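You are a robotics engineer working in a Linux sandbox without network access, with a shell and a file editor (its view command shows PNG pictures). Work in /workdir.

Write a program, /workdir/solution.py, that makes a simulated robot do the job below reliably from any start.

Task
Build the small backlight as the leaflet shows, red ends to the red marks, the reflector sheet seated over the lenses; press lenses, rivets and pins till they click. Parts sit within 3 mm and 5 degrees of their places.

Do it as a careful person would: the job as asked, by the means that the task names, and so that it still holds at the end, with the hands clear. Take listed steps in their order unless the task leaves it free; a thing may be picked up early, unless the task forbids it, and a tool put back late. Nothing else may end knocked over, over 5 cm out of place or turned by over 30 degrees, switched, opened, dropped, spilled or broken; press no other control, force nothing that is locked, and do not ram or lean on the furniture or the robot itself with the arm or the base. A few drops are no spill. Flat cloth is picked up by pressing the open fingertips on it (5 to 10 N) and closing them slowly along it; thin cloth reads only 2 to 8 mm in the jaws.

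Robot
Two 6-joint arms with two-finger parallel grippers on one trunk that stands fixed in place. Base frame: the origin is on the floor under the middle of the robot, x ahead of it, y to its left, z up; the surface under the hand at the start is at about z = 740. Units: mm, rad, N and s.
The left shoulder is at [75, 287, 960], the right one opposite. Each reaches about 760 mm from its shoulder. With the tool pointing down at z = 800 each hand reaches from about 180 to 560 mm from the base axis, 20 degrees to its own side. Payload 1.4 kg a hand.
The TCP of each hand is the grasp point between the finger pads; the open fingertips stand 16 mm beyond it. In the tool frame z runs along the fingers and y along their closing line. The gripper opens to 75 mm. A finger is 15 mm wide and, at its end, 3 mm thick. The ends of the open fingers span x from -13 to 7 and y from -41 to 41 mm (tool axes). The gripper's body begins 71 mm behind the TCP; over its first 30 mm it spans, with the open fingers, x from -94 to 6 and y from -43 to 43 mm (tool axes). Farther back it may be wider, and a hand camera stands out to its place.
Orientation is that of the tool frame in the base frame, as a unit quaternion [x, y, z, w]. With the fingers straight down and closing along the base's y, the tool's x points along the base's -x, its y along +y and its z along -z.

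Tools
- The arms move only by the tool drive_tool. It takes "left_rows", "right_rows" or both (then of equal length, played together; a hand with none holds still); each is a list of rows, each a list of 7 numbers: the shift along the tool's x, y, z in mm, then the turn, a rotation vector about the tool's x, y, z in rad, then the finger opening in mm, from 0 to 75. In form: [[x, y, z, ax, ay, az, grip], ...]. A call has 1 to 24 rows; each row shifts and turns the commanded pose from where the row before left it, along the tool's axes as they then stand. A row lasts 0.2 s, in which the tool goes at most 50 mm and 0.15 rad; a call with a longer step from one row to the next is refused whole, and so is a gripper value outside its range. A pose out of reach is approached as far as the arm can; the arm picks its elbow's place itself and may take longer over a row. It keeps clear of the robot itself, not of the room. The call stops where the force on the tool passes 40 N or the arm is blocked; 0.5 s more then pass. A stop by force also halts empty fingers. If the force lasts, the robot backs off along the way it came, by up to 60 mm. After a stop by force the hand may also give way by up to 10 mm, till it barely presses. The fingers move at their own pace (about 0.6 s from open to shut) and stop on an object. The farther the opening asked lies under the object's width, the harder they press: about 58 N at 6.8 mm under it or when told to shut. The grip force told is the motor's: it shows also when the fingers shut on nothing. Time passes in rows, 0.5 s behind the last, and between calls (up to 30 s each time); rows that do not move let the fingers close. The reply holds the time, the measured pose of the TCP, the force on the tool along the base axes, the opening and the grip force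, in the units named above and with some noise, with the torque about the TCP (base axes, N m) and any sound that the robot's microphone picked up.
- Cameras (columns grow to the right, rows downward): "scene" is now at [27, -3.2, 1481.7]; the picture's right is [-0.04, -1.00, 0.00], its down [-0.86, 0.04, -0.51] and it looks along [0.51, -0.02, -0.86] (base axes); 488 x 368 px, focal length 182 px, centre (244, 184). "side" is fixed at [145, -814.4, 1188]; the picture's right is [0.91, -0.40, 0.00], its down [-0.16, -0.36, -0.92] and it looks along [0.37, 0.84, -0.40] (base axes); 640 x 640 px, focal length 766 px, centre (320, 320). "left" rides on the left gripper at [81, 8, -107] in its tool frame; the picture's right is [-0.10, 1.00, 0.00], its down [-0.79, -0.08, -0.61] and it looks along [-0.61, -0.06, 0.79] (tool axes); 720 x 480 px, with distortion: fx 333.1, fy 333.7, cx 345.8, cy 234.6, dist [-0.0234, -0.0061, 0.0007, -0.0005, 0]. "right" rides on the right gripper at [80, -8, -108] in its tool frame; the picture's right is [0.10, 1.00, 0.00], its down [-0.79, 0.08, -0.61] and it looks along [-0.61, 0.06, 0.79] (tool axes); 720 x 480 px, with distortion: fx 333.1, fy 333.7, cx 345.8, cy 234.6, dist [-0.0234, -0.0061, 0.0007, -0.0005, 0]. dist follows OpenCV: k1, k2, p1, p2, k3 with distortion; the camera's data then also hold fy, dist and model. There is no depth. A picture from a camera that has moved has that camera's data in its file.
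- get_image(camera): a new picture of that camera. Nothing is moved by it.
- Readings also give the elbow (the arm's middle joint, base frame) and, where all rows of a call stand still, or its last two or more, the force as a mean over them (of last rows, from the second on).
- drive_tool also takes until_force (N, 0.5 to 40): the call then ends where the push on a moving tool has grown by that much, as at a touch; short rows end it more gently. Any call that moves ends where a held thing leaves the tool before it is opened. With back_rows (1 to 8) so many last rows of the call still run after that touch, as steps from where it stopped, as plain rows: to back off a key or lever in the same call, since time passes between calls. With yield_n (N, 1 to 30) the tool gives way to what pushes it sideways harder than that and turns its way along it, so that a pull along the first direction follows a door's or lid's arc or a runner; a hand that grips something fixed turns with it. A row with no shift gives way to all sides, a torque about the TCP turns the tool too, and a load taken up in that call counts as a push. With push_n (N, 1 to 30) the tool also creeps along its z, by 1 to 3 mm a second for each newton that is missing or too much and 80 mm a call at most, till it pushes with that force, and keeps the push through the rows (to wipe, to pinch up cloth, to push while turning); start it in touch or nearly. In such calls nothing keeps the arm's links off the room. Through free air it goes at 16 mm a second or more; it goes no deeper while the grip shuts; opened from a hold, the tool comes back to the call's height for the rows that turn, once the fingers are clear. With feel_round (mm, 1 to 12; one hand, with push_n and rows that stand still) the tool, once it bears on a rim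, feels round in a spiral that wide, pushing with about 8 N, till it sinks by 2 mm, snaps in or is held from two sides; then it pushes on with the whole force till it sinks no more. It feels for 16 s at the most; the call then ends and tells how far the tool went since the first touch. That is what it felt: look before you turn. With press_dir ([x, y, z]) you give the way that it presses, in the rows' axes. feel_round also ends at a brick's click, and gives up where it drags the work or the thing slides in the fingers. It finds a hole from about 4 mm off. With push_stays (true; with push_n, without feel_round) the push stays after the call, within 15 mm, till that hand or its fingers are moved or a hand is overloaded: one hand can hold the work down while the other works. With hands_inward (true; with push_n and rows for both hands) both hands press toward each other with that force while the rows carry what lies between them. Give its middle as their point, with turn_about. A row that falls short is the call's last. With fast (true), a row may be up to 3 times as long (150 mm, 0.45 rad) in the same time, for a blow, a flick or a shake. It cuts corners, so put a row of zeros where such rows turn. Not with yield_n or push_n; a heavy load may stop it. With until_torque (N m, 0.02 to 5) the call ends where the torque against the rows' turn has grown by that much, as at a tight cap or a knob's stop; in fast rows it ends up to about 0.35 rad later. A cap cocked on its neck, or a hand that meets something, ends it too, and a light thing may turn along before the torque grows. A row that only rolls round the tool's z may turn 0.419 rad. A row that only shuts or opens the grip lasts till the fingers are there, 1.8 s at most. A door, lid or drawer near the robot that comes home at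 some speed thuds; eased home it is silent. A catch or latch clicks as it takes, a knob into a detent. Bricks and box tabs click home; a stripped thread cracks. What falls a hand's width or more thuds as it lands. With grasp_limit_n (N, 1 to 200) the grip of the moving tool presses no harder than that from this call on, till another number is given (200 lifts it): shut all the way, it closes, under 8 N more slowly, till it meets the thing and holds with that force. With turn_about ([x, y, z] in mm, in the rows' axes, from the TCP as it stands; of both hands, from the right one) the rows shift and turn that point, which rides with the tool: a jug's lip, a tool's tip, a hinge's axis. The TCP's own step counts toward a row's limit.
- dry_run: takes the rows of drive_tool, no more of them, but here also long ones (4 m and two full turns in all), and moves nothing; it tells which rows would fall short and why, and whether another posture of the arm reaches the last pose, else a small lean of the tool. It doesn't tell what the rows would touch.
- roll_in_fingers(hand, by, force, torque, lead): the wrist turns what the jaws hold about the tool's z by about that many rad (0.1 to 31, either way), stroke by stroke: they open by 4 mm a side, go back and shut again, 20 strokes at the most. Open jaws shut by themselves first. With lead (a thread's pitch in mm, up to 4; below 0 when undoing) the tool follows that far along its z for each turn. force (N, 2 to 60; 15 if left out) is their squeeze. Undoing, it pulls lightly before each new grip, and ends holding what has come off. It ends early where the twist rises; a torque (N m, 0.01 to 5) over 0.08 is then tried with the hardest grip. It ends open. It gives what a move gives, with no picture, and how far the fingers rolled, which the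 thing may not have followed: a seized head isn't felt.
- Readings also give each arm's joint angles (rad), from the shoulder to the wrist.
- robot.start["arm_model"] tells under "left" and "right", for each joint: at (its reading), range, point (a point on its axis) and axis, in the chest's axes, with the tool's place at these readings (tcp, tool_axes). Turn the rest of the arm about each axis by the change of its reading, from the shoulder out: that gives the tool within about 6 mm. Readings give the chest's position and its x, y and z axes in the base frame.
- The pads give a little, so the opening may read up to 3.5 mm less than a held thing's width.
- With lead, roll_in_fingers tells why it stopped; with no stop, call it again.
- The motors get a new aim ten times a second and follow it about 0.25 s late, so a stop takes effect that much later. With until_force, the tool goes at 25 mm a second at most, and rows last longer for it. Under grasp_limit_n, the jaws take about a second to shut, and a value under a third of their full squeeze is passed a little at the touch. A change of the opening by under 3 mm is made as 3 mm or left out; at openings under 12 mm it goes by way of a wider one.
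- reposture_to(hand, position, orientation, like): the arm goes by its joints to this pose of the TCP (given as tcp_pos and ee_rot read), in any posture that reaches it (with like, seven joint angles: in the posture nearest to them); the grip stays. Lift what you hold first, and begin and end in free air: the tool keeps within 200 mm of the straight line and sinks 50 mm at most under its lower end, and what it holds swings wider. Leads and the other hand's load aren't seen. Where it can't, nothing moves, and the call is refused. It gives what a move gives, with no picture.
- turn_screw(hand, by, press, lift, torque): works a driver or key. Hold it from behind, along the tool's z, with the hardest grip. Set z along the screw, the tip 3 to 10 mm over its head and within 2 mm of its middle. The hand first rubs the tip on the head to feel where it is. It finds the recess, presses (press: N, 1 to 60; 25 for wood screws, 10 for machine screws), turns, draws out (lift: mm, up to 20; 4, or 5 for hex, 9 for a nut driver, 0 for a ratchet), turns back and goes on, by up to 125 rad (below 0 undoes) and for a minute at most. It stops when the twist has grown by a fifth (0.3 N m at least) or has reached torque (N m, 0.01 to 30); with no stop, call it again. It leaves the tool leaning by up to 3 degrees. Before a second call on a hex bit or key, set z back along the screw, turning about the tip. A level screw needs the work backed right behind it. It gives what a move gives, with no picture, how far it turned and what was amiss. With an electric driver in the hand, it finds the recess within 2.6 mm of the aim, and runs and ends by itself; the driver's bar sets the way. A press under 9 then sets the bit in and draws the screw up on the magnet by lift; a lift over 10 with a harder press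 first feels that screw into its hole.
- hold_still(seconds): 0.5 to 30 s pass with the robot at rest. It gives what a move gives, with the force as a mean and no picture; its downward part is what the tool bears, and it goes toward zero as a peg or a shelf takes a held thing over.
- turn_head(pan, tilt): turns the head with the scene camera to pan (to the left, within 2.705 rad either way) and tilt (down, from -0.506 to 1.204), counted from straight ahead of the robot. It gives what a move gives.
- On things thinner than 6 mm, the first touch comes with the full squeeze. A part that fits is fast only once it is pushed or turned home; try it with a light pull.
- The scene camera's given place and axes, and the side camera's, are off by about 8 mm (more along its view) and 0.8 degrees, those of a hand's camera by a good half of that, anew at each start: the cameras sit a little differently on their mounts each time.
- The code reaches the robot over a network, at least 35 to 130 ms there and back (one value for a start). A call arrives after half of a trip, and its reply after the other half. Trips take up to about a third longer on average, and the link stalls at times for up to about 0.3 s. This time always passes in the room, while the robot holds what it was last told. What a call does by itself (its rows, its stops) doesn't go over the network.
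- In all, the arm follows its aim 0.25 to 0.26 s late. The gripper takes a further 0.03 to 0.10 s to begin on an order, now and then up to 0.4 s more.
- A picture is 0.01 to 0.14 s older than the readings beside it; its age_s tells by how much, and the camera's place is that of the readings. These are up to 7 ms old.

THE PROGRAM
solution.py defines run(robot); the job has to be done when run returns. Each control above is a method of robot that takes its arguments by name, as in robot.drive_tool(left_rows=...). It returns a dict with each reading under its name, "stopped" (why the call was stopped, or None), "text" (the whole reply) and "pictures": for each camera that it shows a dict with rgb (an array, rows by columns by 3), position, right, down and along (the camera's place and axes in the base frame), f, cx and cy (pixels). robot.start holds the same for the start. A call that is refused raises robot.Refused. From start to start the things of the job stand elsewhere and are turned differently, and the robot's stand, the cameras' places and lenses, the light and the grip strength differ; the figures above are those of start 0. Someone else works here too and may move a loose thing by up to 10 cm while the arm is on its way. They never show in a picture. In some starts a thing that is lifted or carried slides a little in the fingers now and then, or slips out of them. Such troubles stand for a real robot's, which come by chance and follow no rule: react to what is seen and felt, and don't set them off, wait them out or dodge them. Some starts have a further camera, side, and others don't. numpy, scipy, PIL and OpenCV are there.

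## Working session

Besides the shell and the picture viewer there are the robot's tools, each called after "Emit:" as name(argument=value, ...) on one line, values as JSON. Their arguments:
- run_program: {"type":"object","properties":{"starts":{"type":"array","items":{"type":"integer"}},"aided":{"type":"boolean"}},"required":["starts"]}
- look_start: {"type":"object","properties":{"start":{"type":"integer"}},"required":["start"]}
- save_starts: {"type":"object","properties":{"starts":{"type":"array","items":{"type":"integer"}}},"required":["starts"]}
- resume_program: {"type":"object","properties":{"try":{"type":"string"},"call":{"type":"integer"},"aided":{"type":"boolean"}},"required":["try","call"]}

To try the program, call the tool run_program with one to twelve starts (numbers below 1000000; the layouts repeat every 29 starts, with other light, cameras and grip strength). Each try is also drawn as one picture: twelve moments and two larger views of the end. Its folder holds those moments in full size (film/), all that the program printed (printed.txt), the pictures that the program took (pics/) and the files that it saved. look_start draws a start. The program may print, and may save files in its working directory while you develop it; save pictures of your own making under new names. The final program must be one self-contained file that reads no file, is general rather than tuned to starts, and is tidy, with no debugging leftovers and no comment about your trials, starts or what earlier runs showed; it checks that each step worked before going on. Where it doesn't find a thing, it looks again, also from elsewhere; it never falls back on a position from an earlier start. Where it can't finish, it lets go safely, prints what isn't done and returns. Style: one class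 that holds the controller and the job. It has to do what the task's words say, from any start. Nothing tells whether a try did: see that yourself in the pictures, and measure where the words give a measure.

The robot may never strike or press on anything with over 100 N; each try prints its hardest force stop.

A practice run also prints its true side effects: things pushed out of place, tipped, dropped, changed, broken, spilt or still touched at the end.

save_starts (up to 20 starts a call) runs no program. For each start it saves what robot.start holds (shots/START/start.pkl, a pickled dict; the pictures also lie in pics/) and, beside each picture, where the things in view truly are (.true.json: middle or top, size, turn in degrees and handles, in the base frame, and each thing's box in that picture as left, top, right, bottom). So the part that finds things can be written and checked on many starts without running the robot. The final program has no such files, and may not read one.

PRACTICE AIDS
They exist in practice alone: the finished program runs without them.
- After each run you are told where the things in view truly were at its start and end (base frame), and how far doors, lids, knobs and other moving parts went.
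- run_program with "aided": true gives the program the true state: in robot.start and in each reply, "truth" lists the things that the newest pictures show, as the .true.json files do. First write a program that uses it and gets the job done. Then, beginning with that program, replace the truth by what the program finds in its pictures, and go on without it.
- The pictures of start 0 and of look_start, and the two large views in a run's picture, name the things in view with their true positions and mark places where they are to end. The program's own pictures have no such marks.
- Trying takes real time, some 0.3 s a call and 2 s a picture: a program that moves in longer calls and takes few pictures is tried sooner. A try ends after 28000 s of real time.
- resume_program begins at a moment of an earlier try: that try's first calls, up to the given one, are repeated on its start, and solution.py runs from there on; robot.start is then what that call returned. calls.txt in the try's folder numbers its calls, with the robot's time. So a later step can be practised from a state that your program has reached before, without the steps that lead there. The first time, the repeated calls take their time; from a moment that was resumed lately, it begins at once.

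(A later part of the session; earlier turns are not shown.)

```bash
cd /workdir && wc -l src/* && cat src/00_head* src/10_kin* src/20_filter*
```

```text
  264 src/00_head.py
   59 src/10_kin.py
  157 src/20_filter.py
  190 src/30_vision.py
   89 src/35_parts.py
  149 src/40_motion.py
  230 src/45_plan.py
  135 src/50_find.py
  170 src/55_look.py
  236 src/60_job.py
   23 src/70_run.py
 1702 total
"""Builds the small backlight: strips, lenses, reflector sheet, rivets, pins.

The arms' readings are off by millimetres and degrees, so everything is guided
by the hand cameras. Each camera is calibrated on the outline of its own
fingers. One Kalman filter then learns the errors of both arms together with
the places of all things, from the round marks that the things carry.
Poses are 4 x 4 matrices; units are mm, rad and N.
"""
import itertools
from types import SimpleNamespace as Record

import cv2
import numpy as np
from numpy.linalg import inv as inverse
from scipy import ndimage
from scipy.linalg import block_diag

DEG = np.pi / 180
HANDS = ("left", "right")
UP = np.array([0.0, 0.0, 1.0])

# The arms. Joint angles count from the posture with the upper arm upright, the
# forearm level and the tool down; the left arm is the mirror of the right one.
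SHOULDER = {"left": np.array([60.0, 300, 960]), "right": np.array([60.0, -300, 960])}
JOINT_SIGN = {"left": np.array([-1.0, 1, 1, 1, -1, -1]), "right": np.ones(6)}
JOINT_ZERO = np.array([0, 0, 1, 1, 1, 0]) * np.pi / 2
JOINT_AXES = np.array([[0.0, 0, 1], [0, 1, 0], [0, 1, 0], [0, 1, 0], [-1, 0, 0], [0, 0, -1]])
LINKS = np.array([[20, 0, 0], [0, 0, 264], [245, 0, 60], [0, 0, -74], [0, 0, 0], [-44, 0, -166.3]])
JOINT_LOW = np.array([-2.5, -1.53, 0.45, -1.53, 0.04, -2.059]) - JOINT_ZERO
JOINT_HIGH = np.array([2.5, 2.05, 3.05, 1.535, 3.1, 2.059]) - JOINT_ZERO
JOINT_STIFFNESS = np.array([350e3, 350e3, 350e3, 40e3, 40e3, 40e3])

# An arm's errors, their usual size and their spread: turn and shift of its foot, joint
# offsets, sag of four joints, turn and shift of the tool, and the play of the joints.
ARM_USUAL = np.r_[0, -1.2, 0, 0, 0, 0, 0, 0.9, 0.3, 0, 0, 0, 0.3, 0, 0.5, 0.4, np.zeros(12)] * DEG
ARM_SPREAD = np.r_[[0.5 * DEG] * 3, 14, 14, 10, np.array([1, 1, 1, 4, 3, 3]) * DEG,
                   np.array([0.25, 0.25, 0.3, 0.6]) * DEG, [0.4 * DEG] * 3, [0.6] * 3,
                   np.array([0.1, 0.04, 0.04, 0.08, 0.08, 0.12]) * DEG]
PLAY = slice(22, 28)

# The ways in which a thing's pose may be off: three shifts and three turns.
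ON_THE_LEVEL = np.array([1.0, 1, 0, 0, 0, 1])
IN_THE_JAWS = np.array([1.0, 0.3, 1, 0.2, 1, 0.2])
ASKEW = np.array([1.4, 0.7, 1.4, 3.4, 1, 3.4])
IN_THE_PINCH = np.array([1.0, 1, 1, 10, 5, 5])
ANY_SHIFT = np.array([1.0, 1, 1, 0, 0, 0])
ANY_WAY = np.ones(6)

# Corners of a finger's outline in tool axes (y from its inner face), and the
# stretches between them that show against the background.
FINGER = np.array([[4.9, 0.15, 16], [5.6, 2.63, 16.37], [5.4, 7.6, -10.9],
                   [5.9, 14.35, -28], [-6.1, 0.03, 15.7], [-31.5, 0.45, -14]])
FINGERTIPS = np.array([0.0, 0, 16])
FINGER_EDGES = ((0, 1, 0.35, 0.65, 3), (1, 2, 0.12, 0.8, 12), (2, 3, 0.3, 1, 8),
                (4, 0, 0.25, 0.8, 5), (5, 4, 0.3, 0.9, 10))
FINGER_HULLS = (np.vstack([FINGER[[0, 1, 2, 4, 5]], [[5.4, 0, -11], [-6, 2.5, 15.7]]]),
                np.vstack([FINGER[[2, 3, 5]], [[5.4, 0, -11], [6, 0, -60], [6, 30, -60],
                                               [-75, 0, -55], [-75, 30, -60]]]))

# Balls that stand for the hand when it must keep clear of things: x, y, z, radius.
FINGER_BALLS = np.vstack([np.linspace(a, b, n) for a, b, n in (
    ((5, 0, 16, 0), (-6, 0, 16, 0), 3), ((5, 2.6, 16, 0), (5.4, 7.6, -11, 2), 5),
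    ((5.6, 11, -20, 2), (6, 30, -60, 3), 4), ((5.2, 0, 6, 1), (6, 0, -60, 3), 6),
    ((-6, 2.6, 16, 0), (-40, 12, -21, 2), 6), ((-14, 0, 6, 1), (-40, 0, -21, 2), 3),
    ((-55, 0, -29, 2), (-95, 0, -40, 2), 4), ((-55, 16, -29, 2), (-95, 20, -40, 2), 4),
    ((-95, 0, -50, 3), (-95, 0, -70, 3), 3), ((-95, 13, -50, 3), (-95, 16, -70, 3), 3),
    ((-95, 26, -50, 3), (-95, 32, -70, 3), 3))])
HAND_BALLS = np.array([(x, y, -80, 10) for x in (0, -45, -90) for y in (-43, -15, 15, 43)]
                      + [(x, 0, -120, 8) for x in (20, 40, 60)]
                      + [(-44 + 35 * x, 35 * y, z, 10) for x, y in ((1, 0), (-1, 0), (0, 1), (0, -1))
                         for z in (-130, -180, -240)])
CAMERA_BALLS = np.array([(x, y, z, 2) for x in (-11, 0, 11) for y in (-11, 11) for z in (-2, -13, -24)])

# Heights: the table's in the base frame, the others above the table.
TABLE = 740.0
BOARD_TOP = 12.0
PAN_FLOOR = 8.0
PAN_RAILS = 11.0
PAN_RIM = 39.0
CRUISE = 50.0

# Postures: degrees outward from the shoulder, reach, height, degrees of lean.
PARKED = (65, 240, 990, 0)

# Ways for a hand to evade things: how far up, how far back, degrees of lean.
EVASIONS = np.array(list(itertools.product((0, 8, 16, 25, 35, 50, 70, 100, 140, 180), range(0, 241, 20), (0, 15))))

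# Ways to look at a thing: distance, degrees of twist and degrees of lean.
VIEWPOINTS = ((250, 0, 15), (220, 40, 5), (300, -30, 15))

# Places in the pan, whose x runs away from the red end.
STRIP_ROWS = (-34.0, 34.0)
LED_STEPS = (-103.0, -35.0, 35.0, 103.0)
RIVET_HOLES = tuple((x, y) for x in (-70.0, 70.0) for y in (-59.0, 59.0))
PIN_HOLES = tuple((x, 0.0) for x in (-125.0, -69.0, 69.0, 125.0))

SEATS = {
    "strip": [(0.0, y, PAN_FLOOR) for y in STRIP_ROWS],
    "lens": [(x, y, PAN_RAILS) for x in LED_STEPS for y in STRIP_ROWS],
    "sheet": [(0.0, 0.0, PAN_RAILS)],
    "rivet": [(x, y, PAN_RAILS - 7.5) for x, y in RIVET_HOLES],
    "pin": [(x, y, PAN_RAILS - 7.5) for x, y in PIN_HOLES],
}

# Places on the wooden board that holds the strips and the lenses.
STRIP_RESTS = ((0.0, 82.0, 22.0), (0.0, 32.0, 22.0))
LENS_POSTS = tuple((x, y, 21.0) for x in (-145.0, -103.0, -61.0, -19.0) for y in (-25.0, -75.0))
BOARD_HOLES = tuple((x, -75.0, BOARD_TOP - 9) for x in (25.0, 65.0, 105.0, 145.0))

# Round marks of the large things: x, y, z (from the underside), radius, look.
DARK, BRIGHT, YELLOW = range(3)
MARKS = {
    "pan": np.array([(x, y, PAN_RAILS, 2.75, DARK) for x, y in PIN_HOLES]
                    + [(x, y, PAN_RAILS, 2.0, DARK) for x, y in RIVET_HOLES]
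                    + [(x, y, 39.4, 1.9, BRIGHT) for x in range(-160, 161, 80) for y in (-106, 106)]),
    "board": np.array([(x, y, 12, r, DARK) for x in (25, 65, 105, 145)
                       for y, r in ((-25, 2.55), (-75, 3.55))]),
    "sheet": np.array([(x, y, 0.6, 10.5, DARK) for x in LED_STEPS for y in STRIP_ROWS]
                      + [(x, y, 0.6, 4.5, DARK) for x in (-126, 0, 126) for y in STRIP_ROWS]
                      + [(x, y, 0.6, 4.5, DARK) for x, y in PIN_HOLES]
                      + [(x, y, 0.6, 3.7, DARK) for x, y in RIVET_HOLES]
                      + [(x, y, 0.6, 1.5, DARK) for x in (-35, 35) for y in (-16, -8, 8, 16)]),
    "strip": np.array([(x, 0, 2.9, 2.5, DARK) for x in (-126, 0)]
                      + [(x, 0, 3.0, 2.2, YELLOW) for x in (-16, 16)]
                      + [(x, 0, 5.3, 1.8, YELLOW) for x in LED_STEPS]),
}
HALF_SIZE = {"pan": (184, 109), "board": (165, 102), "sheet": (174, 99), "strip": (135, 9)}

# How they look from afar: their material, the height of their rim, and the cells that gaps in them span.
LOOKS = {"pan": ("grey", 37, 1), "board": ("wood", 12, 17), "sheet": ("white", 26, 1), "strip": ("white", 15, 1)}

# Profiles of the round parts: radius and height of each ring, from below.
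PROFILES = {
    "lens": np.array([(9.5, 0), (9.5, 1.5), (9, 3), (9, 6.3), (8.3, 7.6), (6, 9)]),
    "rivet": np.array([(0.7, 0), (2, 3), (2, 9), (7, 9), (7, 16.5), (5.5, 18)]),
    "pin": np.array([(1.2, 0), (2.8, 3.5), (2.8, 9), (7, 9), (7, 18), (3.2, 18), (0.7, 34)]),
}

# The middle of their thick part, and the tilts in degrees at which they can rest.
MIDDLE = {"lens": 4.5, "rivet": 13.5, "pin": 13.5}
TILTS = {"lens": (0,), "rivet": (0, 55, 90, 180), "pin": (0, 90)}

# How parts are handled, in the leaflet's order: their width in the jaws, the opening to go
# round them and to let go, the squeeze, the height of the fingers' lowest corner on them,
# how far above their seat they are lined up and let go, and the hardest push on them.
HANDLING = {
    "strip": Record(width=17, around=30, loose=23, squeeze=30, low=0.4, above=12.5, drop=2.5, push=7),
    "lens": Record(width=17.4, around=32, loose=27, squeeze=50, low=2.2, above=5, drop=0, push=22),
    "sheet": Record(width=0, around=14, loose=6, squeeze=25, low=0.0, above=13, drop=9, push=0),
    "rivet": Record(width=12.5, around=26, loose=23, squeeze=50, low=11.5, above=12, drop=0, push=22),
    "pin": Record(width=12.5, around=26, loose=23, squeeze=50, low=11.5, above=12, drop=0, push=22),
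}
SHEET_BITE = 14.0
DEEPER = 2.2
RELAY_COST = 6.0
MOST_FAILURES = 12

# The map of how high things stand: its corner, its cell and its number of cells.
MAP_CORNER = np.array([50.0, -750.0])
MAP_CELL = 2.0
MAP_SHAPE = (500, 850)
MAP_CELLS = (np.moveaxis(np.indices(MAP_SHAPE), 0, -1) + 0.5) * MAP_CELL + MAP_CORNER
MAP_REACH = np.linalg.norm(np.abs(MAP_CELLS) - SHOULDER["left"][:2], axis=-1)
TABLE_AND_STAND = np.where(np.all(np.abs(MAP_CELLS) < (170, 425), -1), 900, TABLE).astype(np.float32)


Setback = RuntimeError


def shift(x=0.0, y=0.0, z=0.0):
    pose = np.eye(4)
    pose[:3, 3] = x, y, z
    return pose


def turn(x=0.0, y=0.0, z=0.0):
    pose = np.eye(4)
    pose[:3, :3] = cv2.Rodrigues(np.array([x, y, z], float))[0]
    return pose


def turn_of(pose):
    """The rotation vector of a pose."""
    rotation = pose[:3, :3]
    sine = (rotation - rotation.T)[[2, 0, 1], [1, 2, 0]] / 2
    size = np.linalg.norm(sine)
    return sine * np.arctan2(size, (np.trace(rotation) - 1) / 2) / max(size, 1e-12)


def part_of(pose, share):
    return shift(*share * pose[:3, 3]) @ turn(*share * turn_of(pose))


def apply(pose, points):
    """Points in the axes of a pose (or of each of a stack of poses), in the outer axes."""
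    origin = pose[:3, 3] if pose.ndim == 2 else pose[..., None, :3, 3]
    return np.asarray(points, float) @ np.swapaxes(pose[..., :3, :3], -1, -2) + origin


def wrap(angle):
    return (angle + np.pi) % (2 * np.pi) - np.pi


def length(vectors):
    return np.linalg.norm(vectors, axis=-1)


def slopes(function, at, step=1e-5):
    """The value of a function and its Jacobian, by finite differences."""
    value = function(at)
    columns = [(function(at + step * unit) - value) / step for unit in np.eye(len(at))]
    return value, np.array(columns).T


def pointing_down(heading, lean=0.0):
    """The tool with its camera facing `heading`, the fingers leaning that way by `lean`."""
    return turn(z=heading) @ turn(y=np.pi - lean)


def optics_of(picture):
    """What it takes to project into a picture: the lens, and the camera's pose as given."""
    camera = shift(*picture["position"])
    left, _, right = np.linalg.svd(np.array([picture["right"], picture["down"], picture["along"]]).T)
    camera[:3, :3] = left @ right
    return Record(camera=camera, rgb=np.asarray(picture["rgb"], np.float32), edges=None,
                  focal=np.array([picture["f"], picture.get("fy", picture["f"])]),
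                  centre=np.array([picture["cx"], picture["cy"]]),
                  distortion=np.array(picture.get("dist", np.zeros(5)), float))


class BacklightBuilder:
    """The controller of the two arms and the job."""

    def __init__(self, robot):
        self.robot = robot
        self.state = np.zeros(0)
        self.covariance = np.zeros((0, 0))
        self.things = []
        self.pan = None
        self.clicked = False
        self.setbacks = self.failures = 0
        self.last_loss = SHOULDER["right"][:2]
        self.head_error = np.eye(4)
        self.table = np.zeros(MAP_SHAPE, bool)
        self.fixtures = TABLE_AND_STAND
        self.arms = {hand: Record(index=self.add_states(ARM_SPREAD), grip=75.0, held=None, lag=np.eye(4))
                     for hand in HANDS}
        self.read(robot.start)
        for hand, arm in self.arms.items():
            arm.command, arm.seen_at = self.forward(hand, arm.joints), arm.joints
            arm.mount = inverse(arm.command) @ optics_of(robot.start["pictures"][hand]).camera
            self.anchor(hand)

    def read(self, reply):
        """Takes in a reply. The joint readings are refined by the finer reading of the TCP."""
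        self.reading = reply
        for hand, arm in self.arms.items():
            joints = JOINT_SIGN[hand] * (np.delete(reply[hand + "_joint angles"], 2) - JOINT_ZERO)
            tcp, jacobian = slopes(lambda q: self.forward(hand, q)[:3, 3], joints)
            gap = np.array(reply[hand + "_tcp_pos"]) - tcp
            arm.joints = joints + jacobian.T @ np.linalg.solve(jacobian @ jacobian.T + 3000 * np.eye(3), gap)
            arm.width = reply[hand + "_width"]
            arm.force = np.array(reply.get(hand + "_mean force", reply[hand + "_wrist_force"]))

    # ------------------------------------------------------------ kinematics

    @staticmethod
    def forward(hand, joints):
        pose = shift(*SHOULDER[hand])
        for axis, angle, link in zip(JOINT_AXES, joints, LINKS):
            pose[:3, :3] = pose[:3, :3] @ cv2.Rodrigues(axis * angle)[0]
            pose[:3, 3] += pose[:3, :3] @ link
        pose[:3, [0, 2]] *= -1
        return pose

    @staticmethod
    def backward(hand, poses):
        """The joint angles for one or many tool poses; NaN where the arm is too short."""
        across, closing, along, tcp = np.moveaxis(poses[..., :3, :], -1, 0)
        x, y, z = np.moveaxis(tcp + LINKS[5, 2] * along + LINKS[5, 0] * across - SHOULDER[hand], -1, 0)
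        swing = np.arctan2(y, x)

        def aside(axis):
            return axis[..., 1] * np.cos(swing) - axis[..., 0] * np.sin(swing)

        pitch = np.arctan2(-along[..., 0] * np.cos(swing) - along[..., 1] * np.sin(swing), -along[..., 2])
        out = np.hypot(x, y) - LINKS[0, 0] - LINKS[3, 2] * np.sin(pitch)
        up = z - LINKS[3, 2] * np.cos(pitch)
        upper, fore = length(LINKS[1:3])
        cosine = (out ** 2 + up ** 2 - upper ** 2 - fore ** 2) / (2 * upper * fore)
        bend = np.arccos(np.where(np.abs(cosine) <= 1, cosine, np.nan))
        shoulder = np.arctan2(out, up) - np.arctan2(fore * np.sin(bend), upper + fore * cosine)
        elbow = bend - np.arctan2(LINKS[2, 0], LINKS[2, 2])
        return np.stack([swing, shoulder, elbow, pitch - shoulder - elbow, np.arcsin(np.clip(-aside(along), -1, 1)),
                         np.arctan2(aside(across), aside(closing))], -1)

    @staticmethod
    def joint_errors(joints, errors):
        upper, fore, hand = np.moveaxis(np.cumsum(joints[..., 1:4], -1), -1, 0)
        sag = np.zeros(joints.shape)
        sag[..., 1:5] = np.stack([np.sin(upper), np.cos(fore), -np.sin(hand), -np.sin(joints[..., 4])], -1)
        return errors[6:12] + sag * np.pad(errors[12:16], 1) + errors[PLAY]

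    @staticmethod
    def end_errors(hand, errors):
        foot = shift(*(SHOULDER[hand] + errors[3:6])) @ turn(*errors[:3]) @ shift(*-SHOULDER[hand])
        return foot, shift(*errors[19:22]) @ turn(*errors[16:19])

    def tool_pose(self, hand, joints=None, errors=None):
        """Where the tool truly is at these joint readings, as far as known."""
        joints = self.arms[hand].joints if joints is None else joints
        errors = self.state[self.arms[hand].index] if errors is None else errors
        foot, tool = self.end_errors(hand, errors)
        return foot @ self.forward(hand, joints + self.joint_errors(joints, errors)) @ tool

    def joints_for(self, hand, poses):
        """The joint readings at which the tool truly has these poses; NaN out of reach."""
        errors = self.state[self.arms[hand].index]
        foot, tool = self.end_errors(hand, errors)
        true = self.backward(hand, inverse(foot) @ poses @ inverse(tool))
        joints = true - self.joint_errors(true - errors[6:12], errors)
        return np.where(np.all((joints > JOINT_LOW) & (joints < JOINT_HIGH), -1, keepdims=True), joints, np.nan)

    # ---------------------------------------------------------------- filter

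    def add_states(self, spread):
        index = np.arange(len(spread)) + len(self.state)
        self.state = np.pad(self.state, (0, len(spread)))
        self.covariance = np.pad(self.covariance, (0, len(spread)))
        self.covariance[index, index] = np.square(spread)
        return index

    def anchor(self, hand):
        """Starts an arm's errors off: they nearly cancel at the table in front of its shoulder."""
        index, place = self.arms[hand].index, SHOULDER[hand] + [240, 0, -180]
        joints = self.backward(hand, shift(*place) @ pointing_down(0))
        tcp, jacobian = slopes(lambda errors: self.tool_pose(hand, joints, errors)[:3, 3], ARM_USUAL)
        cross = ARM_SPREAD[:, None] ** 2 * jacobian.T
        gain = cross @ inverse(jacobian @ cross + 2.5 ** 2 * np.eye(3))
        self.state[index] = ARM_USUAL + gain @ (place - tcp)
        self.covariance[np.ix_(index, index)] -= gain @ cross.T

    def add_thing(self, kind, pose, spread, parent=None):
        thing = Record(kind=kind, index=self.add_states(ANY_WAY).tolist(), seat=None,
                       examined=False, badly_held=False, seen=False)
        self.put(thing, pose, spread, parent)
        self.things.append(thing)
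        return thing

    def forget(self, thing):
        self.things = [other for other in self.things if other is not thing]

    def put(self, thing, pose, spread, parent=None, hand=None):
        """Notes that a thing has about this pose, in the axes of what it rests on or of the hand that holds it.

        Its states are how far it is shifted and turned from there.
        """
        thing.parent, thing.hand, thing.rest = parent, hand, pose
        self.state[thing.index] = 0
        self.covariance[thing.index, :] = self.covariance[:, thing.index] = 0
        self.loosen(thing, spread)

    def loosen(self, thing, spread):
        """Makes a thing's pose less sure; turns count by how far they take its ends."""
        lever = 150 if thing.kind in MARKS else 20
        self.covariance[thing.index, thing.index] += np.r_[spread[:3], np.minimum(spread[3:] / lever, 0.25)] ** 2

    def local_pose(self, thing, state=None):
        offsets = (self.state if state is None else state)[thing.index]
        pivot = FINGERTIPS if thing.hand else thing.rest[:3, 3]
        return shift(*pivot + offsets[:3]) @ turn(*offsets[3:]) @ shift(*-pivot) @ thing.rest

    def pose_of(self, thing, state=None):
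        if thing is None:
            return np.eye(4)
        under = self.tool_pose(thing.hand) if thing.hand else self.pose_of(thing.parent, state)
        return under @ self.local_pose(thing, state)

    def chain(self, thing):
        """A thing and all that it rests on."""
        return [] if thing is None else [thing, *self.chain(thing.parent)]

    def all_of(self, *kinds):
        return [thing for thing in self.things if thing.kind in kinds]

    def turn_to(self, view):
        """Readies the filter for a picture: the joints come to rest elsewhere in their play after each move."""
        arm = self.arms[view.hand]
        moved = np.abs(view.joints - arm.seen_at).max()
        keep = 0.95 if moved < 4e-4 else 0.6 * np.exp(-moved / 0.1)
        index = arm.index[PLAY]
        self.state[index] *= keep
        self.covariance[index, :] *= keep
        self.covariance[:, index] *= keep
        self.covariance[index, index] += (1 - keep ** 2) * ARM_SPREAD[PLAY] ** 2
        self.covariance[arm.index, arm.index] += (0.004 * ARM_SPREAD) ** 2
        arm.seen_at = view.joints
        self.place_camera(view)

    def expectation(self, view, thing, points, at=None):
        """Pixels at which points of a thing should show, their Jacobian, and the states that it is over."""
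        arm = self.arms[view.hand]
        index = np.concatenate([link.index for link in self.chain(thing) + [arm] * (not thing.hand)])
        state = (self.state if at is None else at).copy()

        def pixels(values):
            state[index] = values
            if thing.hand:
                in_tool = self.local_pose(thing, state)
            else:
                in_tool = inverse(self.tool_pose(view.hand, view.joints, state[arm.index])) @ self.pose_of(thing, state)
            return self.project(view, apply(in_tool, points), arm.mount).ravel()

        return *slopes(pixels, state[index]), index

    def forecast(self, view, thing, points):
        """Pixels at which points of a thing should show, and their covariance."""
        expected, jacobian, index = self.expectation(view, thing, points)
        return expected, jacobian @ self.covariance[np.ix_(index, index)] @ jacobian.T

    def absorb(self, view, thing, points, pixels, noise, normals=None):
        """Iterated Kalman update with points of a thing that were seen at these pixels.

        Points of an outline count only along its normals.
        """
        axes = np.tile(np.eye(2), (len(points), 1, 1)) if normals is None else normals[:, None]
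        shared = 0 if normals is None else 0.5 ** 2
        state, weights, measure = self.state, np.ones(len(points)), block_diag(*axes)
        for _ in range(3):
            expected, jacobian, index = self.expectation(view, thing, points, state)
            jacobian = measure @ jacobian
            gap = measure @ (np.ravel(pixels) - expected) + jacobian @ (state - self.state)[index]
            cross = self.covariance[:, index] @ jacobian.T
            scatter = np.diag(np.repeat(noise ** 2 / weights, axes.shape[1])) + shared
            gain = cross @ inverse(jacobian @ cross[index] + scatter)
            state = self.state + gain @ gap
            left = length((gap - jacobian @ (state - self.state)[index]).reshape(len(points), -1))
            weights = 1 / (1 + (left / (2 * noise)) ** 2)
        self.state = state
        self.covariance = self.covariance - gain @ cross.T
        self.covariance = (self.covariance + self.covariance.T) / 2
        self.place_camera(view)
        return left

    def place_camera(self, view):
        view.camera = self.tool_pose(view.hand, view.joints) @ self.arms[view.hand].mount

    @staticmethod
    def associate(expected, covariance, candidates):
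        """Picks for as many marks as possible a candidate pixel, so that all agree with each other."""
        best, best_score = {}, 0.0
        for first, options in enumerate(candidates):
            for pixel in options:
                mean, spread, chosen, score = expected.copy(), covariance.copy(), {}, 0.0
                offers = [(first, pixel)]
                while offers:
                    costs = []
                    for mark, offer in offers:
                        rows = slice(2 * mark, 2 * mark + 2)
                        gap = offer - mean[rows]
                        costs.append(gap @ np.linalg.solve(spread[rows, rows], gap))
                    if min(costs) > 14:
                        break
                    mark, offer = offers[int(np.argmin(costs))]
                    rows = slice(2 * mark, 2 * mark + 2)
                    gain = spread[:, rows] @ np.linalg.inv(spread[rows, rows])
                    mean = mean + gain @ (offer - mean[rows])
                    spread = spread - gain @ spread[rows, :]
                    if not chosen:
                        offers = [(m, o) for m, some in enumerate(candidates) for o in some]
                        costs = [min(costs)] * len(offers)
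                    chosen[mark] = offer
                    score += 1 - min(costs) / 20
                    offers = [o for o, cost in zip(offers, costs) if o[0] != mark and cost < 40]
                if score > best_score:
                    best, best_score = chosen, score
            if len(best) >= max(4, 0.8 * sum(len(some) > 0 for some in candidates)) and first > 3:
                break
        return best
```

```bash
cd /workdir && cat src/40_motion* src/45_plan*
```

```text
    # ---------------------------------------------------------------- motion

    def drive(self, hand, poses, still=2, pace=48, **options):
        """Sends the commanded pose along `poses`, by at most `pace` mm a row."""
        arm = self.arms[hand]
        path = [arm.command]
        for pose in poses:
            start, step = path[-1], inverse(path[-1]) @ pose
            count = int(max(length(step[:3, 3]) / pace, length(turn_of(step)) / 0.147)) + 1
            path += [start @ part_of(step, k / count) for k in range(1, count + 1)]
        path += [path[-1]] * still
        for first in range(0, len(path) - 1, 24):
            part = path[first:first + 25]
            steps = [inverse(a) @ b for a, b in zip(part, part[1:])]
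            rows = [[float(v) for v in (*step[:3, 3], *turn_of(step), arm.grip)] for step in steps]
            self.read(self.robot.drive_tool(**{hand + "_rows": rows}, **options))
            arm.command = part[-1]
            sounds = str(self.reading.get("heard"))
            if "snap" in sounds or "pop" in sounds:
                self.clicked = sounds.rfind("snap") > sounds.rfind("pop")
            if self.reading["stopped"]:
                arm.command, arm.lag = self.forward(hand, arm.joints), np.eye(4)
                if self.has_lost() and not arm.held and len(poses) < 2:
                    return self.drive(hand, poses, still, pace)
                raise Setback(self.reading["stopped"])

    def has_lost(self):
        return "left the tool" in str(self.reading["stopped"])

    def note_landing(self, hand):
        """The arm lands a little off its command. Most of that recurs in the next move, a little of it for good."""
        arm = self.arms[hand]
        miss = inverse(arm.command) @ self.forward(hand, arm.joints)
        arm.command, arm.lag = arm.command @ part_of(miss, 0.05), part_of(miss, 0.65)

    def set_grip(self, hand, opening, force=None):
        self.arms[hand].grip = float(opening)
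        self.drive(hand, [], still=1, **({"grasp_limit_n": force} if force else {}))

    def sweep(self, hand, start, end):
        """Postures from one to another, a row apart; a large load is carried at half the speed."""
        held = self.arms[hand].held
        probe = [self.forward(hand, q) for q in np.linspace(start, end, 7)]
        rows = max(max(length(b[:3, 3] - a[:3, 3]) / 45, length(turn_of(inverse(a) @ b)) / 0.14)
                   for a, b in zip(probe, probe[1:]))
        return list(np.linspace(start, end, int(rows * (12 if held and held.kind in MARKS else 6)) + 2)[1:])

    def evade(self, hand, joints, heights):
        """This posture, or the nearest higher or more folded one in which hand and load clear these heights."""
        arm = self.arms[hand]
        balls, pose = self.hand_balls(hand, arm.grip), self.tool_pose(hand, joints)
        if arm.held:
            load = apply(self.local_pose(arm.held), self.body(arm.held.kind))
            balls = np.vstack([balls, np.pad(load, ((0, 0), (0, 1)))])
        if self.clearance(heights, pose, balls) > 0:
            return joints
        about = shift(*pose[:3, 3]) @ turn(z=joints[0])
        poses = about @ [shift(-back, 0, up) @ turn(y=-lean * DEG) for up, back, lean in EVASIONS] @ inverse(about) @ pose
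        postures = self.joints_for(hand, poses)
        costs = EVASIONS @ [1, 1.5, 4] - 50 * np.minimum(self.clearance(heights, poses, balls), 0) + 0 * postures[:, 0]
        return joints if np.isnan(costs).all() else postures[np.nanargmin(costs)]

    def travel(self, hand, joints):
        """Goes to a posture, over the low things and round the tall ones."""
        heights = self.height_map() + 8
        start, end = self.arms[hand].joints, self.evade(hand, joints, ndimage.maximum_filter(heights, 9))
        heights = np.maximum(ndimage.maximum_filter(heights, 31), TABLE + CRUISE)
        way = [self.evade(hand, q, heights) for q in [start] + self.sweep(hand, start, end)[:-1]]
        self.drive(hand, [self.forward(hand, q) for q in way + [end] if q is not start])
        self.note_landing(hand)

    def posture_for(self, hand, pose):
        joints = self.joints_for(hand, pose)
        if np.isnan(joints).any():
            raise Setback(f"out of the {hand} arm's reach")
        return joints

    def move(self, hand, pose, still=2, push=0):
        """Commands the tool straight to a pose nearby, and the joints so far beyond it as to press down with `push`."""
        joints = self.posture_for(hand, pose)
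        levers = slopes(lambda q: apply(self.tool_pose(hand, q), FINGERTIPS), joints)[1][2]
        command = self.forward(hand, joints - push * levers / JOINT_STIFFNESS) @ inverse(self.arms[hand].lag)
        self.drive(hand, [command], still, 14)

    def go(self, hand, pose, tolerance=(0.5, 0.5, 0.5), tries=1):
        """Moves through free air, and again as long as the fingertips land too far from their place."""
        for attempt in range(tries):
            miss = apply(self.tool_pose(hand), FINGERTIPS) - apply(pose, FINGERTIPS)
            if length(miss / tolerance) < 0.85 + 0.15 * attempt:
                break
            self.move(hand, pose)
            self.note_landing(hand)

    def lifted(self, hand, tool, most, least=0):
        """A tool pose raised as far as the arm allows; open fingers keep to their plane, to clear what is between them."""
        closing = tool[:3, 1] * (self.arms[hand].grip > 20)
        way = (UP - closing * closing[2]) / max(1 - closing[2] ** 2, 0.5)
        poses = np.array([shift(*height * way) for height in np.linspace(most, least, 8)]) @ tool
        return poses[np.argmin(np.isnan(self.joints_for(hand, poses)[:, 0]))]

    def rise(self, hand, by):
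        self.go(hand, self.lifted(hand, self.tool_pose(hand), by))

    def hover(self, hand, tool, above):
        """Travels to above a tool pose, high enough for the camera to look down on the spot."""
        camera = (tool @ self.arms[hand].mount)[2, 3] - apply(tool, FINGERTIPS)[2]
        self.make_room_for(hand)
        self.travel(hand, self.posture_for(hand, self.lifted(hand, tool, max(above, 95 - camera), above)))

    def take_posture(self, hand, outward, reach, height, lean):
        """Goes to a pose that is given from the shoulder, with angles in degrees."""
        heading = outward * DEG * np.sign(SHOULDER[hand][1])
        place = SHOULDER[hand][:2] + reach * np.array([np.cos(heading), np.sin(heading)])
        joints = self.backward(hand, shift(*place, height) @ pointing_down(heading, lean * DEG))
        if np.abs(joints - self.arms[hand].joints).max() > 0.1:
            self.travel(hand, joints)

    def make_room_for(self, hand):
        for other in HANDS:
            if other != hand:
                self.take_posture(other, *PARKED)

    def aim_at(self, point, distance, hands=HANDS, twist=0, lean=0):
        """Brings a hand's camera to where it sees a point past fingers and rims; tells which hand."""
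        walls = ndimage.maximum_filter(self.height_map(without=self.all_of(*PROFILES)), 7)
        heights, offers = np.maximum(ndimage.maximum_filter(walls, 9) + 15, TABLE + CRUISE), []
        foot = np.r_[point[:2], self.on_map(walls, point) + 6]
        ways = np.array(list(itertools.product(range(-105, 106, 15), range(-20, 51, 5), (16, 26), (0, 40, 80))))
        for hand in hands:
            arm = self.arms[hand]
            heading = np.arctan2(*(point - SHOULDER[hand])[1::-1])
            tools = np.array([shift(*point) @ pointing_down(heading + a * DEG, b * DEG)
                              @ shift(*-apply(arm.mount @ turn(x=above * DEG), (distance + farther) * UP))
                              for a, b, above, farther in ways])
            sights = (tools @ arm.mount)[:, None, :3, 3] - foot
            rays = foot + sights / length(sights)[..., None] * np.arange(2, 90, 3)[:, None]
            hidden = np.maximum(self.on_map(walls, rays) - rays[..., 2], 0).max(1)
            costs = (self.efforts(hand, tools, arm.grip, heights) + 2 * hidden
                     + length((ways - [twist, lean, 16, 0]) / [20, 20, 10, 30]) ** 2)
            offers.append((costs.min(), hand, tools[costs.argmin()]))
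        cost, hand, tool = min(offers)
        if np.isinf(cost):
            if distance > 400:
                raise Setback("no hand can look there")
            return self.aim_at(point, distance + 100, hands, twist, lean)
        self.make_room_for(hand)
        self.travel(hand, self.joints_for(hand, tool))
        return hand

    # -------------------------------------------------------------- planning

    def body(self, kind):
        """Points on the surface of a thing, in its own axes."""
        if kind in PROFILES:
            return np.array([(r * np.cos(a), r * np.sin(a), z) for r, z in PROFILES[kind] for a in np.arange(8) * 45 * DEG])
        grid = np.array(list(itertools.product(np.linspace(-1, 1, 13), np.linspace(-1, 1, 7)))) * HALF_SIZE[kind]
        top = self.relief(kind, *grid.T)
        return np.vstack([np.c_[grid, top], np.c_[grid, top - top.min()]])

    @staticmethod
    def relief(kind, x, y):
        """The height of a large thing's top, in its own axes."""
        wall = np.maximum(np.abs(x) - 141, np.abs(y) - 66) * 0.82
        if kind == "board":
            bars = (np.abs(np.abs(x) - 85) < 7) & (y > 11)
            posts = np.any([np.hypot(x - a, y - b) < 8 for a, b, _ in LENS_POSTS], 0)
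            holes = np.any([np.hypot(x - a, y - b) < 4 for a, b in MARKS[kind][:, :2]], 0)
            return BOARD_TOP + 10 * bars + 9 * posts - holes
        return {"pan": np.clip(PAN_FLOOR + wall, PAN_FLOOR + 3 * (np.abs(np.abs(y) - 32) > 20), PAN_RIM),
                "sheet": np.clip(wall, 0, 27), "strip": np.full(x.shape, 3.0)}[kind]

    def height_map(self, without=()):
        heights = self.fixtures.copy()
        for thing in self.things:
            if thing.hand or any(thing is other for other in without):
                continue
            pose = self.pose_of(thing)
            reach = int((30 if thing.kind in PROFILES else 220) / MAP_CELL)
            middle = np.clip((pose[:2, 3] - MAP_CORNER) // MAP_CELL, reach, np.array(MAP_SHAPE) - reach).astype(int)
            window = tuple(slice(m - reach, m + reach) for m in middle)
            cells = MAP_CELLS[window]
            if thing.kind in PROFILES:
                slant = length(pose[:2, 2])
                axis = apply(pose, PROFILES[thing.kind][:, 1:] * UP)
                top = np.max([(length(cells - point[:2]) < radius + 2.5 + 3 * slant) * (point[2] + radius * slant)
                              for point, radius in zip(axis, PROFILES[thing.kind][:, 0])], 0)
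            else:
                local = (cells - pose[:2, 3]) @ pose[:2, :2]
                top = (np.all(np.abs(local) < np.add(HALF_SIZE[thing.kind], 2), -1)
                       * (pose[2, 3] + self.relief(thing.kind, local[..., 0], local[..., 1])))
            heights[window] = np.maximum(heights[window], top)
        return heights

    @staticmethod
    def on_map(grid, points):
        cells = np.clip((points[..., :2] - MAP_CORNER) / MAP_CELL, 0, np.array(MAP_SHAPE) - 1).astype(int)
        return grid[cells[..., 0], cells[..., 1]]

    def hand_balls(self, hand, opening):
        finger = FINGER_BALLS + [0, opening / 2, 0, 0]
        camera = np.c_[apply(self.arms[hand].mount, CAMERA_BALLS[:, :3]), CAMERA_BALLS[:, 3]]
        return np.vstack([finger, finger * [1, -1, 1, 1], HAND_BALLS, camera])

    def clearance(self, heights, poses, balls):
        points = apply(poses, balls[:, :3])
        return (points[..., 2] - balls[:, 3] - self.on_map(heights, points)).min(-1)

    @staticmethod
    def side_grasp(lean, low, ahead=None):
        """The tool round a part that stands on its origin, the fingers' lowest corner at height `low`."""
        corner = np.array([5.0 if lean >= 0 else -6.1, 0, 16])
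        if ahead is None:
            ahead = -corner[0] * max(1 - abs(lean) / (45 if lean >= 0 else 30), -0.3)
        return shift(ahead, 0, low) @ pointing_down(0, lean * DEG) @ shift(*-corner)

    @staticmethod
    def centred_grasp(height, lean, roll=0):
        """The tool with the pads' ends well round the point at this height on a part's axis."""
        return shift(z=height) @ turn(x=roll * DEG) @ pointing_down(0, lean * DEG) @ shift(-0.5, 0, -12.3)

    def grasps(self, part):
        """Ways to hold a part: the tool in the part's axes, a price, and whether the part can be fitted so."""
        low = HANDLING[part.kind].low
        if part.kind == "strip":
            ways = [(shift(x) @ turn(z=heading) @ self.side_grasp(lean, low), (lean / 40) ** 2 + abs(x) / 50, True)
                    for x in (-60, -15, 15, 60) for heading in (0, np.pi) for lean in range(-25, 51, 5)]
        elif part.kind == "sheet":
            walls = [shift(x, -99, 27) @ turn(z=np.pi / 2) for x in (-80, -40, 0, 40, 80)] + [shift(-174, 0, 27)]
            ways = [(wall @ pointing_down(0, 50.6 * DEG) @ turn(z=side * np.pi / 2) @ shift(z=SHEET_BITE)
                     @ turn(y=swing * DEG) @ shift(z=-16), (swing / 30) ** 2 + length(wall[:2, 3]) / 40, True)
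                    for wall in walls for side in (-1, 1) for swing in range(-30, 46, 15)]
        else:
            ways = [(self.side_grasp(lean, low), ((lean - 8) / 30) ** 2, True) for lean in range(-28, 57, 4)]
        if part.kind in ("rivet", "pin") and self.is_upright(part):
            ways += [(self.centred_grasp(MIDDLE[part.kind], lean, roll), 2 + (roll / 15) ** 2, False)
                     for lean in range(50, 63, 2) for roll in (-35, -30, -25, -15, 15, 25, 30, 35)]
        elif part.kind in ("rivet", "pin"):
            ways += [(self.side_grasp(lean, 10, ahead=-2.5 * np.sign(lean) * (lean < 0)), 3, True)
                     for lean in (-42, -40, -38, -36, 54, 56, 58, 60)]
            ways += [(self.centred_grasp(MIDDLE[part.kind], side + lean), 2, False)
                     for side in (90, 180, 270) for lean in range(-52, 53, 13)]
            askew = ((13.5, 14, 5), (13.5, 27, 7), (13.5, 45, 16), (9, 90, 14))[:4 if part.kind == "rivet" else 2]
            ways += [(self.centred_grasp(height, side + lean, sign * roll), price, False) for height, roll, price in askew
                     for side in (90, 270) for lean in (40, 44, 48, 52) for sign in (-1, 1)]
        if self.is_inverted(part):
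            underside = shift(z=PROFILES[part.kind][-1, 1]) @ turn(y=np.pi)
            ways += [(underside @ self.side_grasp(lean, 2, -1.5 * np.sign(lean)), 2, False) for lean in range(-33, 55, 3)]
        if part.hand:
            ways.append((inverse(self.local_pose(part)), 0, not part.badly_held))
        poses, prices, final = map(np.array, zip(*ways))
        variety = np.random.default_rng(self.failures + part.index[0]).uniform(0, min(2 * self.failures, 9), len(prices))
        return Record(poses=poses, prices=prices + variety, final=final)

    def is_upright(self, part):
        return self.pose_of(part)[2, 2] > 0.9

    def is_inverted(self, part):
        return self.pose_of(part)[2, 2] < -0.9

    @staticmethod
    def symmetries(kind):
        count = {"strip": 1, "sheet": 2}.get(kind, 36)
        return np.array([turn(z=2 * np.pi * k / count) for k in range(count)])

    def efforts(self, hand, tools, opening, heights, slack=0):
        """How awkward each of these tool poses is; infinite if out of reach or in collision."""
        joints = self.joints_for(hand, tools)
        able = ~np.isnan(joints[..., 0] + self.joints_for(hand, shift(z=40) @ tools)[..., 0])
        joints = joints[able]
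        balls = self.hand_balls(hand, opening)
        room = self.clearance(heights, tools[able], balls[balls[:, 3] >= 2])
        tight = np.minimum(joints - JOINT_LOW - [0, 0, 0.06, 0, 0, 0], JOINT_HIGH - joints)
        effort = (np.sum(np.exp(-tight / [0.1, 0.1, 0.2, 0.1, 0.1, 0.1]), 1) * 6 + 4 * np.exp(-np.abs(room) / 4)
                  + 0.3 * joints[:, 5] ** 2)
        clear = ((self.clearance(heights, tools[able], balls) > -3 * slack) & (room > -slack)
                 & (tight.min(1) > 0.03 * (1 - slack)))
        efforts = np.full(able.shape, np.inf)
        efforts[able] = np.where(clear, effort, np.inf)
        return efforts

    @staticmethod
    def stop_at(pose, parent=None, price=0.0, above=3.0, drop=0.0, seat=None, tipped=0):
        """A pose on a part's way, and how far above it the part is lined up and let go.

        A part that is let go while `tipped` settles into the pose of the stop listed that many places earlier.
        """
        return Record(pose=pose, parent=parent, price=price, above=above, drop=drop, seat=seat, tipped=tipped)

    def stop_at_seat(self, kind, seat):
        parent, pose = self.pan, shift(*seat)
        if kind == "lens":
            parent = next(strip for strip in self.all_of("strip") if strip.seat and strip.seat[1] == seat[1])
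            pose = shift(*np.subtract(seat, parent.seat))
        return self.stop_at(pose, parent, 0, HANDLING[kind].above, HANDLING[kind].drop, seat)

    def rate(self, stop, part, grasps, heights, slack):
        """Adds to a stop, for each hand and grasp, the best turn of the part about its axis and the cost."""
        turns, way = self.symmetries(part.kind), HANDLING[part.kind]
        stop.place = self.pose_of(stop.parent) @ stop.pose
        lift = stop.drop if part.hand or part.kind != "strip" else 0
        tools = shift(z=lift) @ stop.place @ turns[:, None] @ grasps.poses
        efforts = np.array([self.efforts(hand, tools, way.loose if stop.seat else way.around, heights, slack)
                            for hand in HANDS])
        stop.turns, stop.costs = turns[efforts.argmin(1)], efforts.min(1) + (grasps.prices + stop.price) / 2
        if stop.seat:
            stop.costs[:, ~grasps.final] = np.inf
        return stop

    def plan(self, part, seat, relays=True, slack=0):
        """The next carry that brings a part to a seat, if need be by way of resting places."""
        heights, grasps = self.height_map(without=[part]), self.grasps(part)
        stops = [self.stop_at(self.pose_of(part)), self.stop_at_seat(part.kind, seat)]
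        here, *stops = (self.rate(stop, part, grasps, heights, slack) for stop in stops)
        if part.hand:
            here.costs[:], here.turns[:] = np.inf, np.eye(4)
            here.costs[HANDS.index(part.hand), -1] = 0
        if relays and (here.costs + stops[0].costs).min() > RELAY_COST + 3:
            stops += [self.rate(stop, part, grasps, heights, slack) for stop in self.resting_places(part, heights)]
        costs = np.array([stop.costs + length((stop.place - stops[0].place)[:2, 3]) / 400 for stop in stops])
        onward = np.where(np.arange(len(stops)) == 0, 0, 1000.0 if part.hand else np.inf)[:, None, None]
        for _ in range(4):
            relayed = (costs + (costs + onward).min(0)).min((1, 2), keepdims=True) + RELAY_COST
            onward = np.minimum(onward, relayed[[k - stop.tipped for k, stop in enumerate(stops)]])
        total = here.costs + costs + onward
        stop, hand, grasp = np.unravel_index(total.argmin(), total.shape)
        return Record(part=part, cost=total.min(), hand=HANDS[hand], stop=stops[stop],
                      grasp=here.turns[hand, grasp] @ grasps.poses[grasp],
                      end=stops[stop].pose @ stops[stop].turns[hand, grasp] @ inverse(here.turns[hand, grasp]))

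    def next_carry(self, part, seat):
        """Plans with full clearances, and where that leaves no way, with tighter ones."""
        for slack in (0, 0.5, 1)[2 * bool(part.hand):]:
            carry = self.plan(part, seat, slack=slack)
            if np.isfinite(carry.cost):
                return carry
        raise Setback(f"no hand can bring a {part.kind} to its place")

    def footprint(self, thing, margin=0):
        pose = self.pose_of(thing)
        return np.all(np.abs((MAP_CELLS - pose[:2, 3]) @ pose[:2, :2]) < np.add(HALF_SIZE[thing.kind], margin), -1)

    @staticmethod
    def spread_out(usable, apart):
        """Usable points of the map within easy reach, at least so far apart."""
        points, chosen = MAP_CELLS[usable & (MAP_REACH > 220) & (MAP_REACH < 600)], []
        while len(points):
            chosen.append(points[length(points - [330, 0]).argmin()])
            points = points[length(points - chosen[-1]) > apart]
        return chosen

    def resting_places(self, part, heights):
        """The stops at which a part can be put down for a while."""
        if part.kind in MARKS:
            poses = []
            for heading in np.arange(0, 180, 30) * DEG:
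                offsets = np.moveaxis(np.mgrid[-110:111, -110:111], 0, -1) * MAP_CELL @ turn(z=heading)[:2, :2]
                shape = np.all(np.abs(offsets) < np.add(HALF_SIZE[part.kind], 12), -1).astype(np.float32)
                blocked = cv2.filter2D((~self.table | (heights > TABLE)).astype(np.float32), -1, shape)
                poses += [shift(*point, TABLE) @ turn(z=heading + flip) for point in self.spread_out(blocked < 0.5, 80)[:5]
                          for flip in (0, np.pi)[:3 - len(self.symmetries(part.kind))]]
            return [self.stop_at(pose, above=6, drop=2.5) for pose in poses]
        (board,), (sheet,) = self.all_of("board"), self.all_of("sheet")
        ground = ndimage.minimum_filter(self.table, 31) & ~self.footprint(self.pan) & ~self.footprint(sheet)
        level = ndimage.maximum_filter(heights, 27) - ndimage.minimum_filter(heights, 11) < 0.5
        stops = [self.stop_at(shift(*point, self.on_map(heights, point)), price=3 if self.is_upright(part) else 8)
                 for point in self.spread_out(ground & level, 70)[:25]]
        if part.kind == "lens":
            snug = [self.stop_at(shift(x, 0, PAN_RAILS), self.pan) for x in LED_STEPS]
        else:
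            snug = [self.stop_at(shift(*hole), board, above=12, drop=1.5) for hole in BOARD_HOLES]
        stops += [stop for stop in snug if self.is_vacant(apply(self.pose_of(stop.parent), stop.pose[:3, 3]), part)]
        if self.is_upright(part):
            return stops
        roomy = ground & (ndimage.maximum_filter(heights, 41) < TABLE + 0.5)
        return stops + [self.stop_at(shift(*point, TABLE) @ self.lying(part.kind, heading, 90 + 8 * tipped),
                                     price=3 + 3 * tipped ** 2, tipped=tipped)
                        for point in self.spread_out(roomy, 130)[:5] for heading in range(0, 360, 45)
                        for tipped in range(3 if self.is_inverted(part) else 1)]
```

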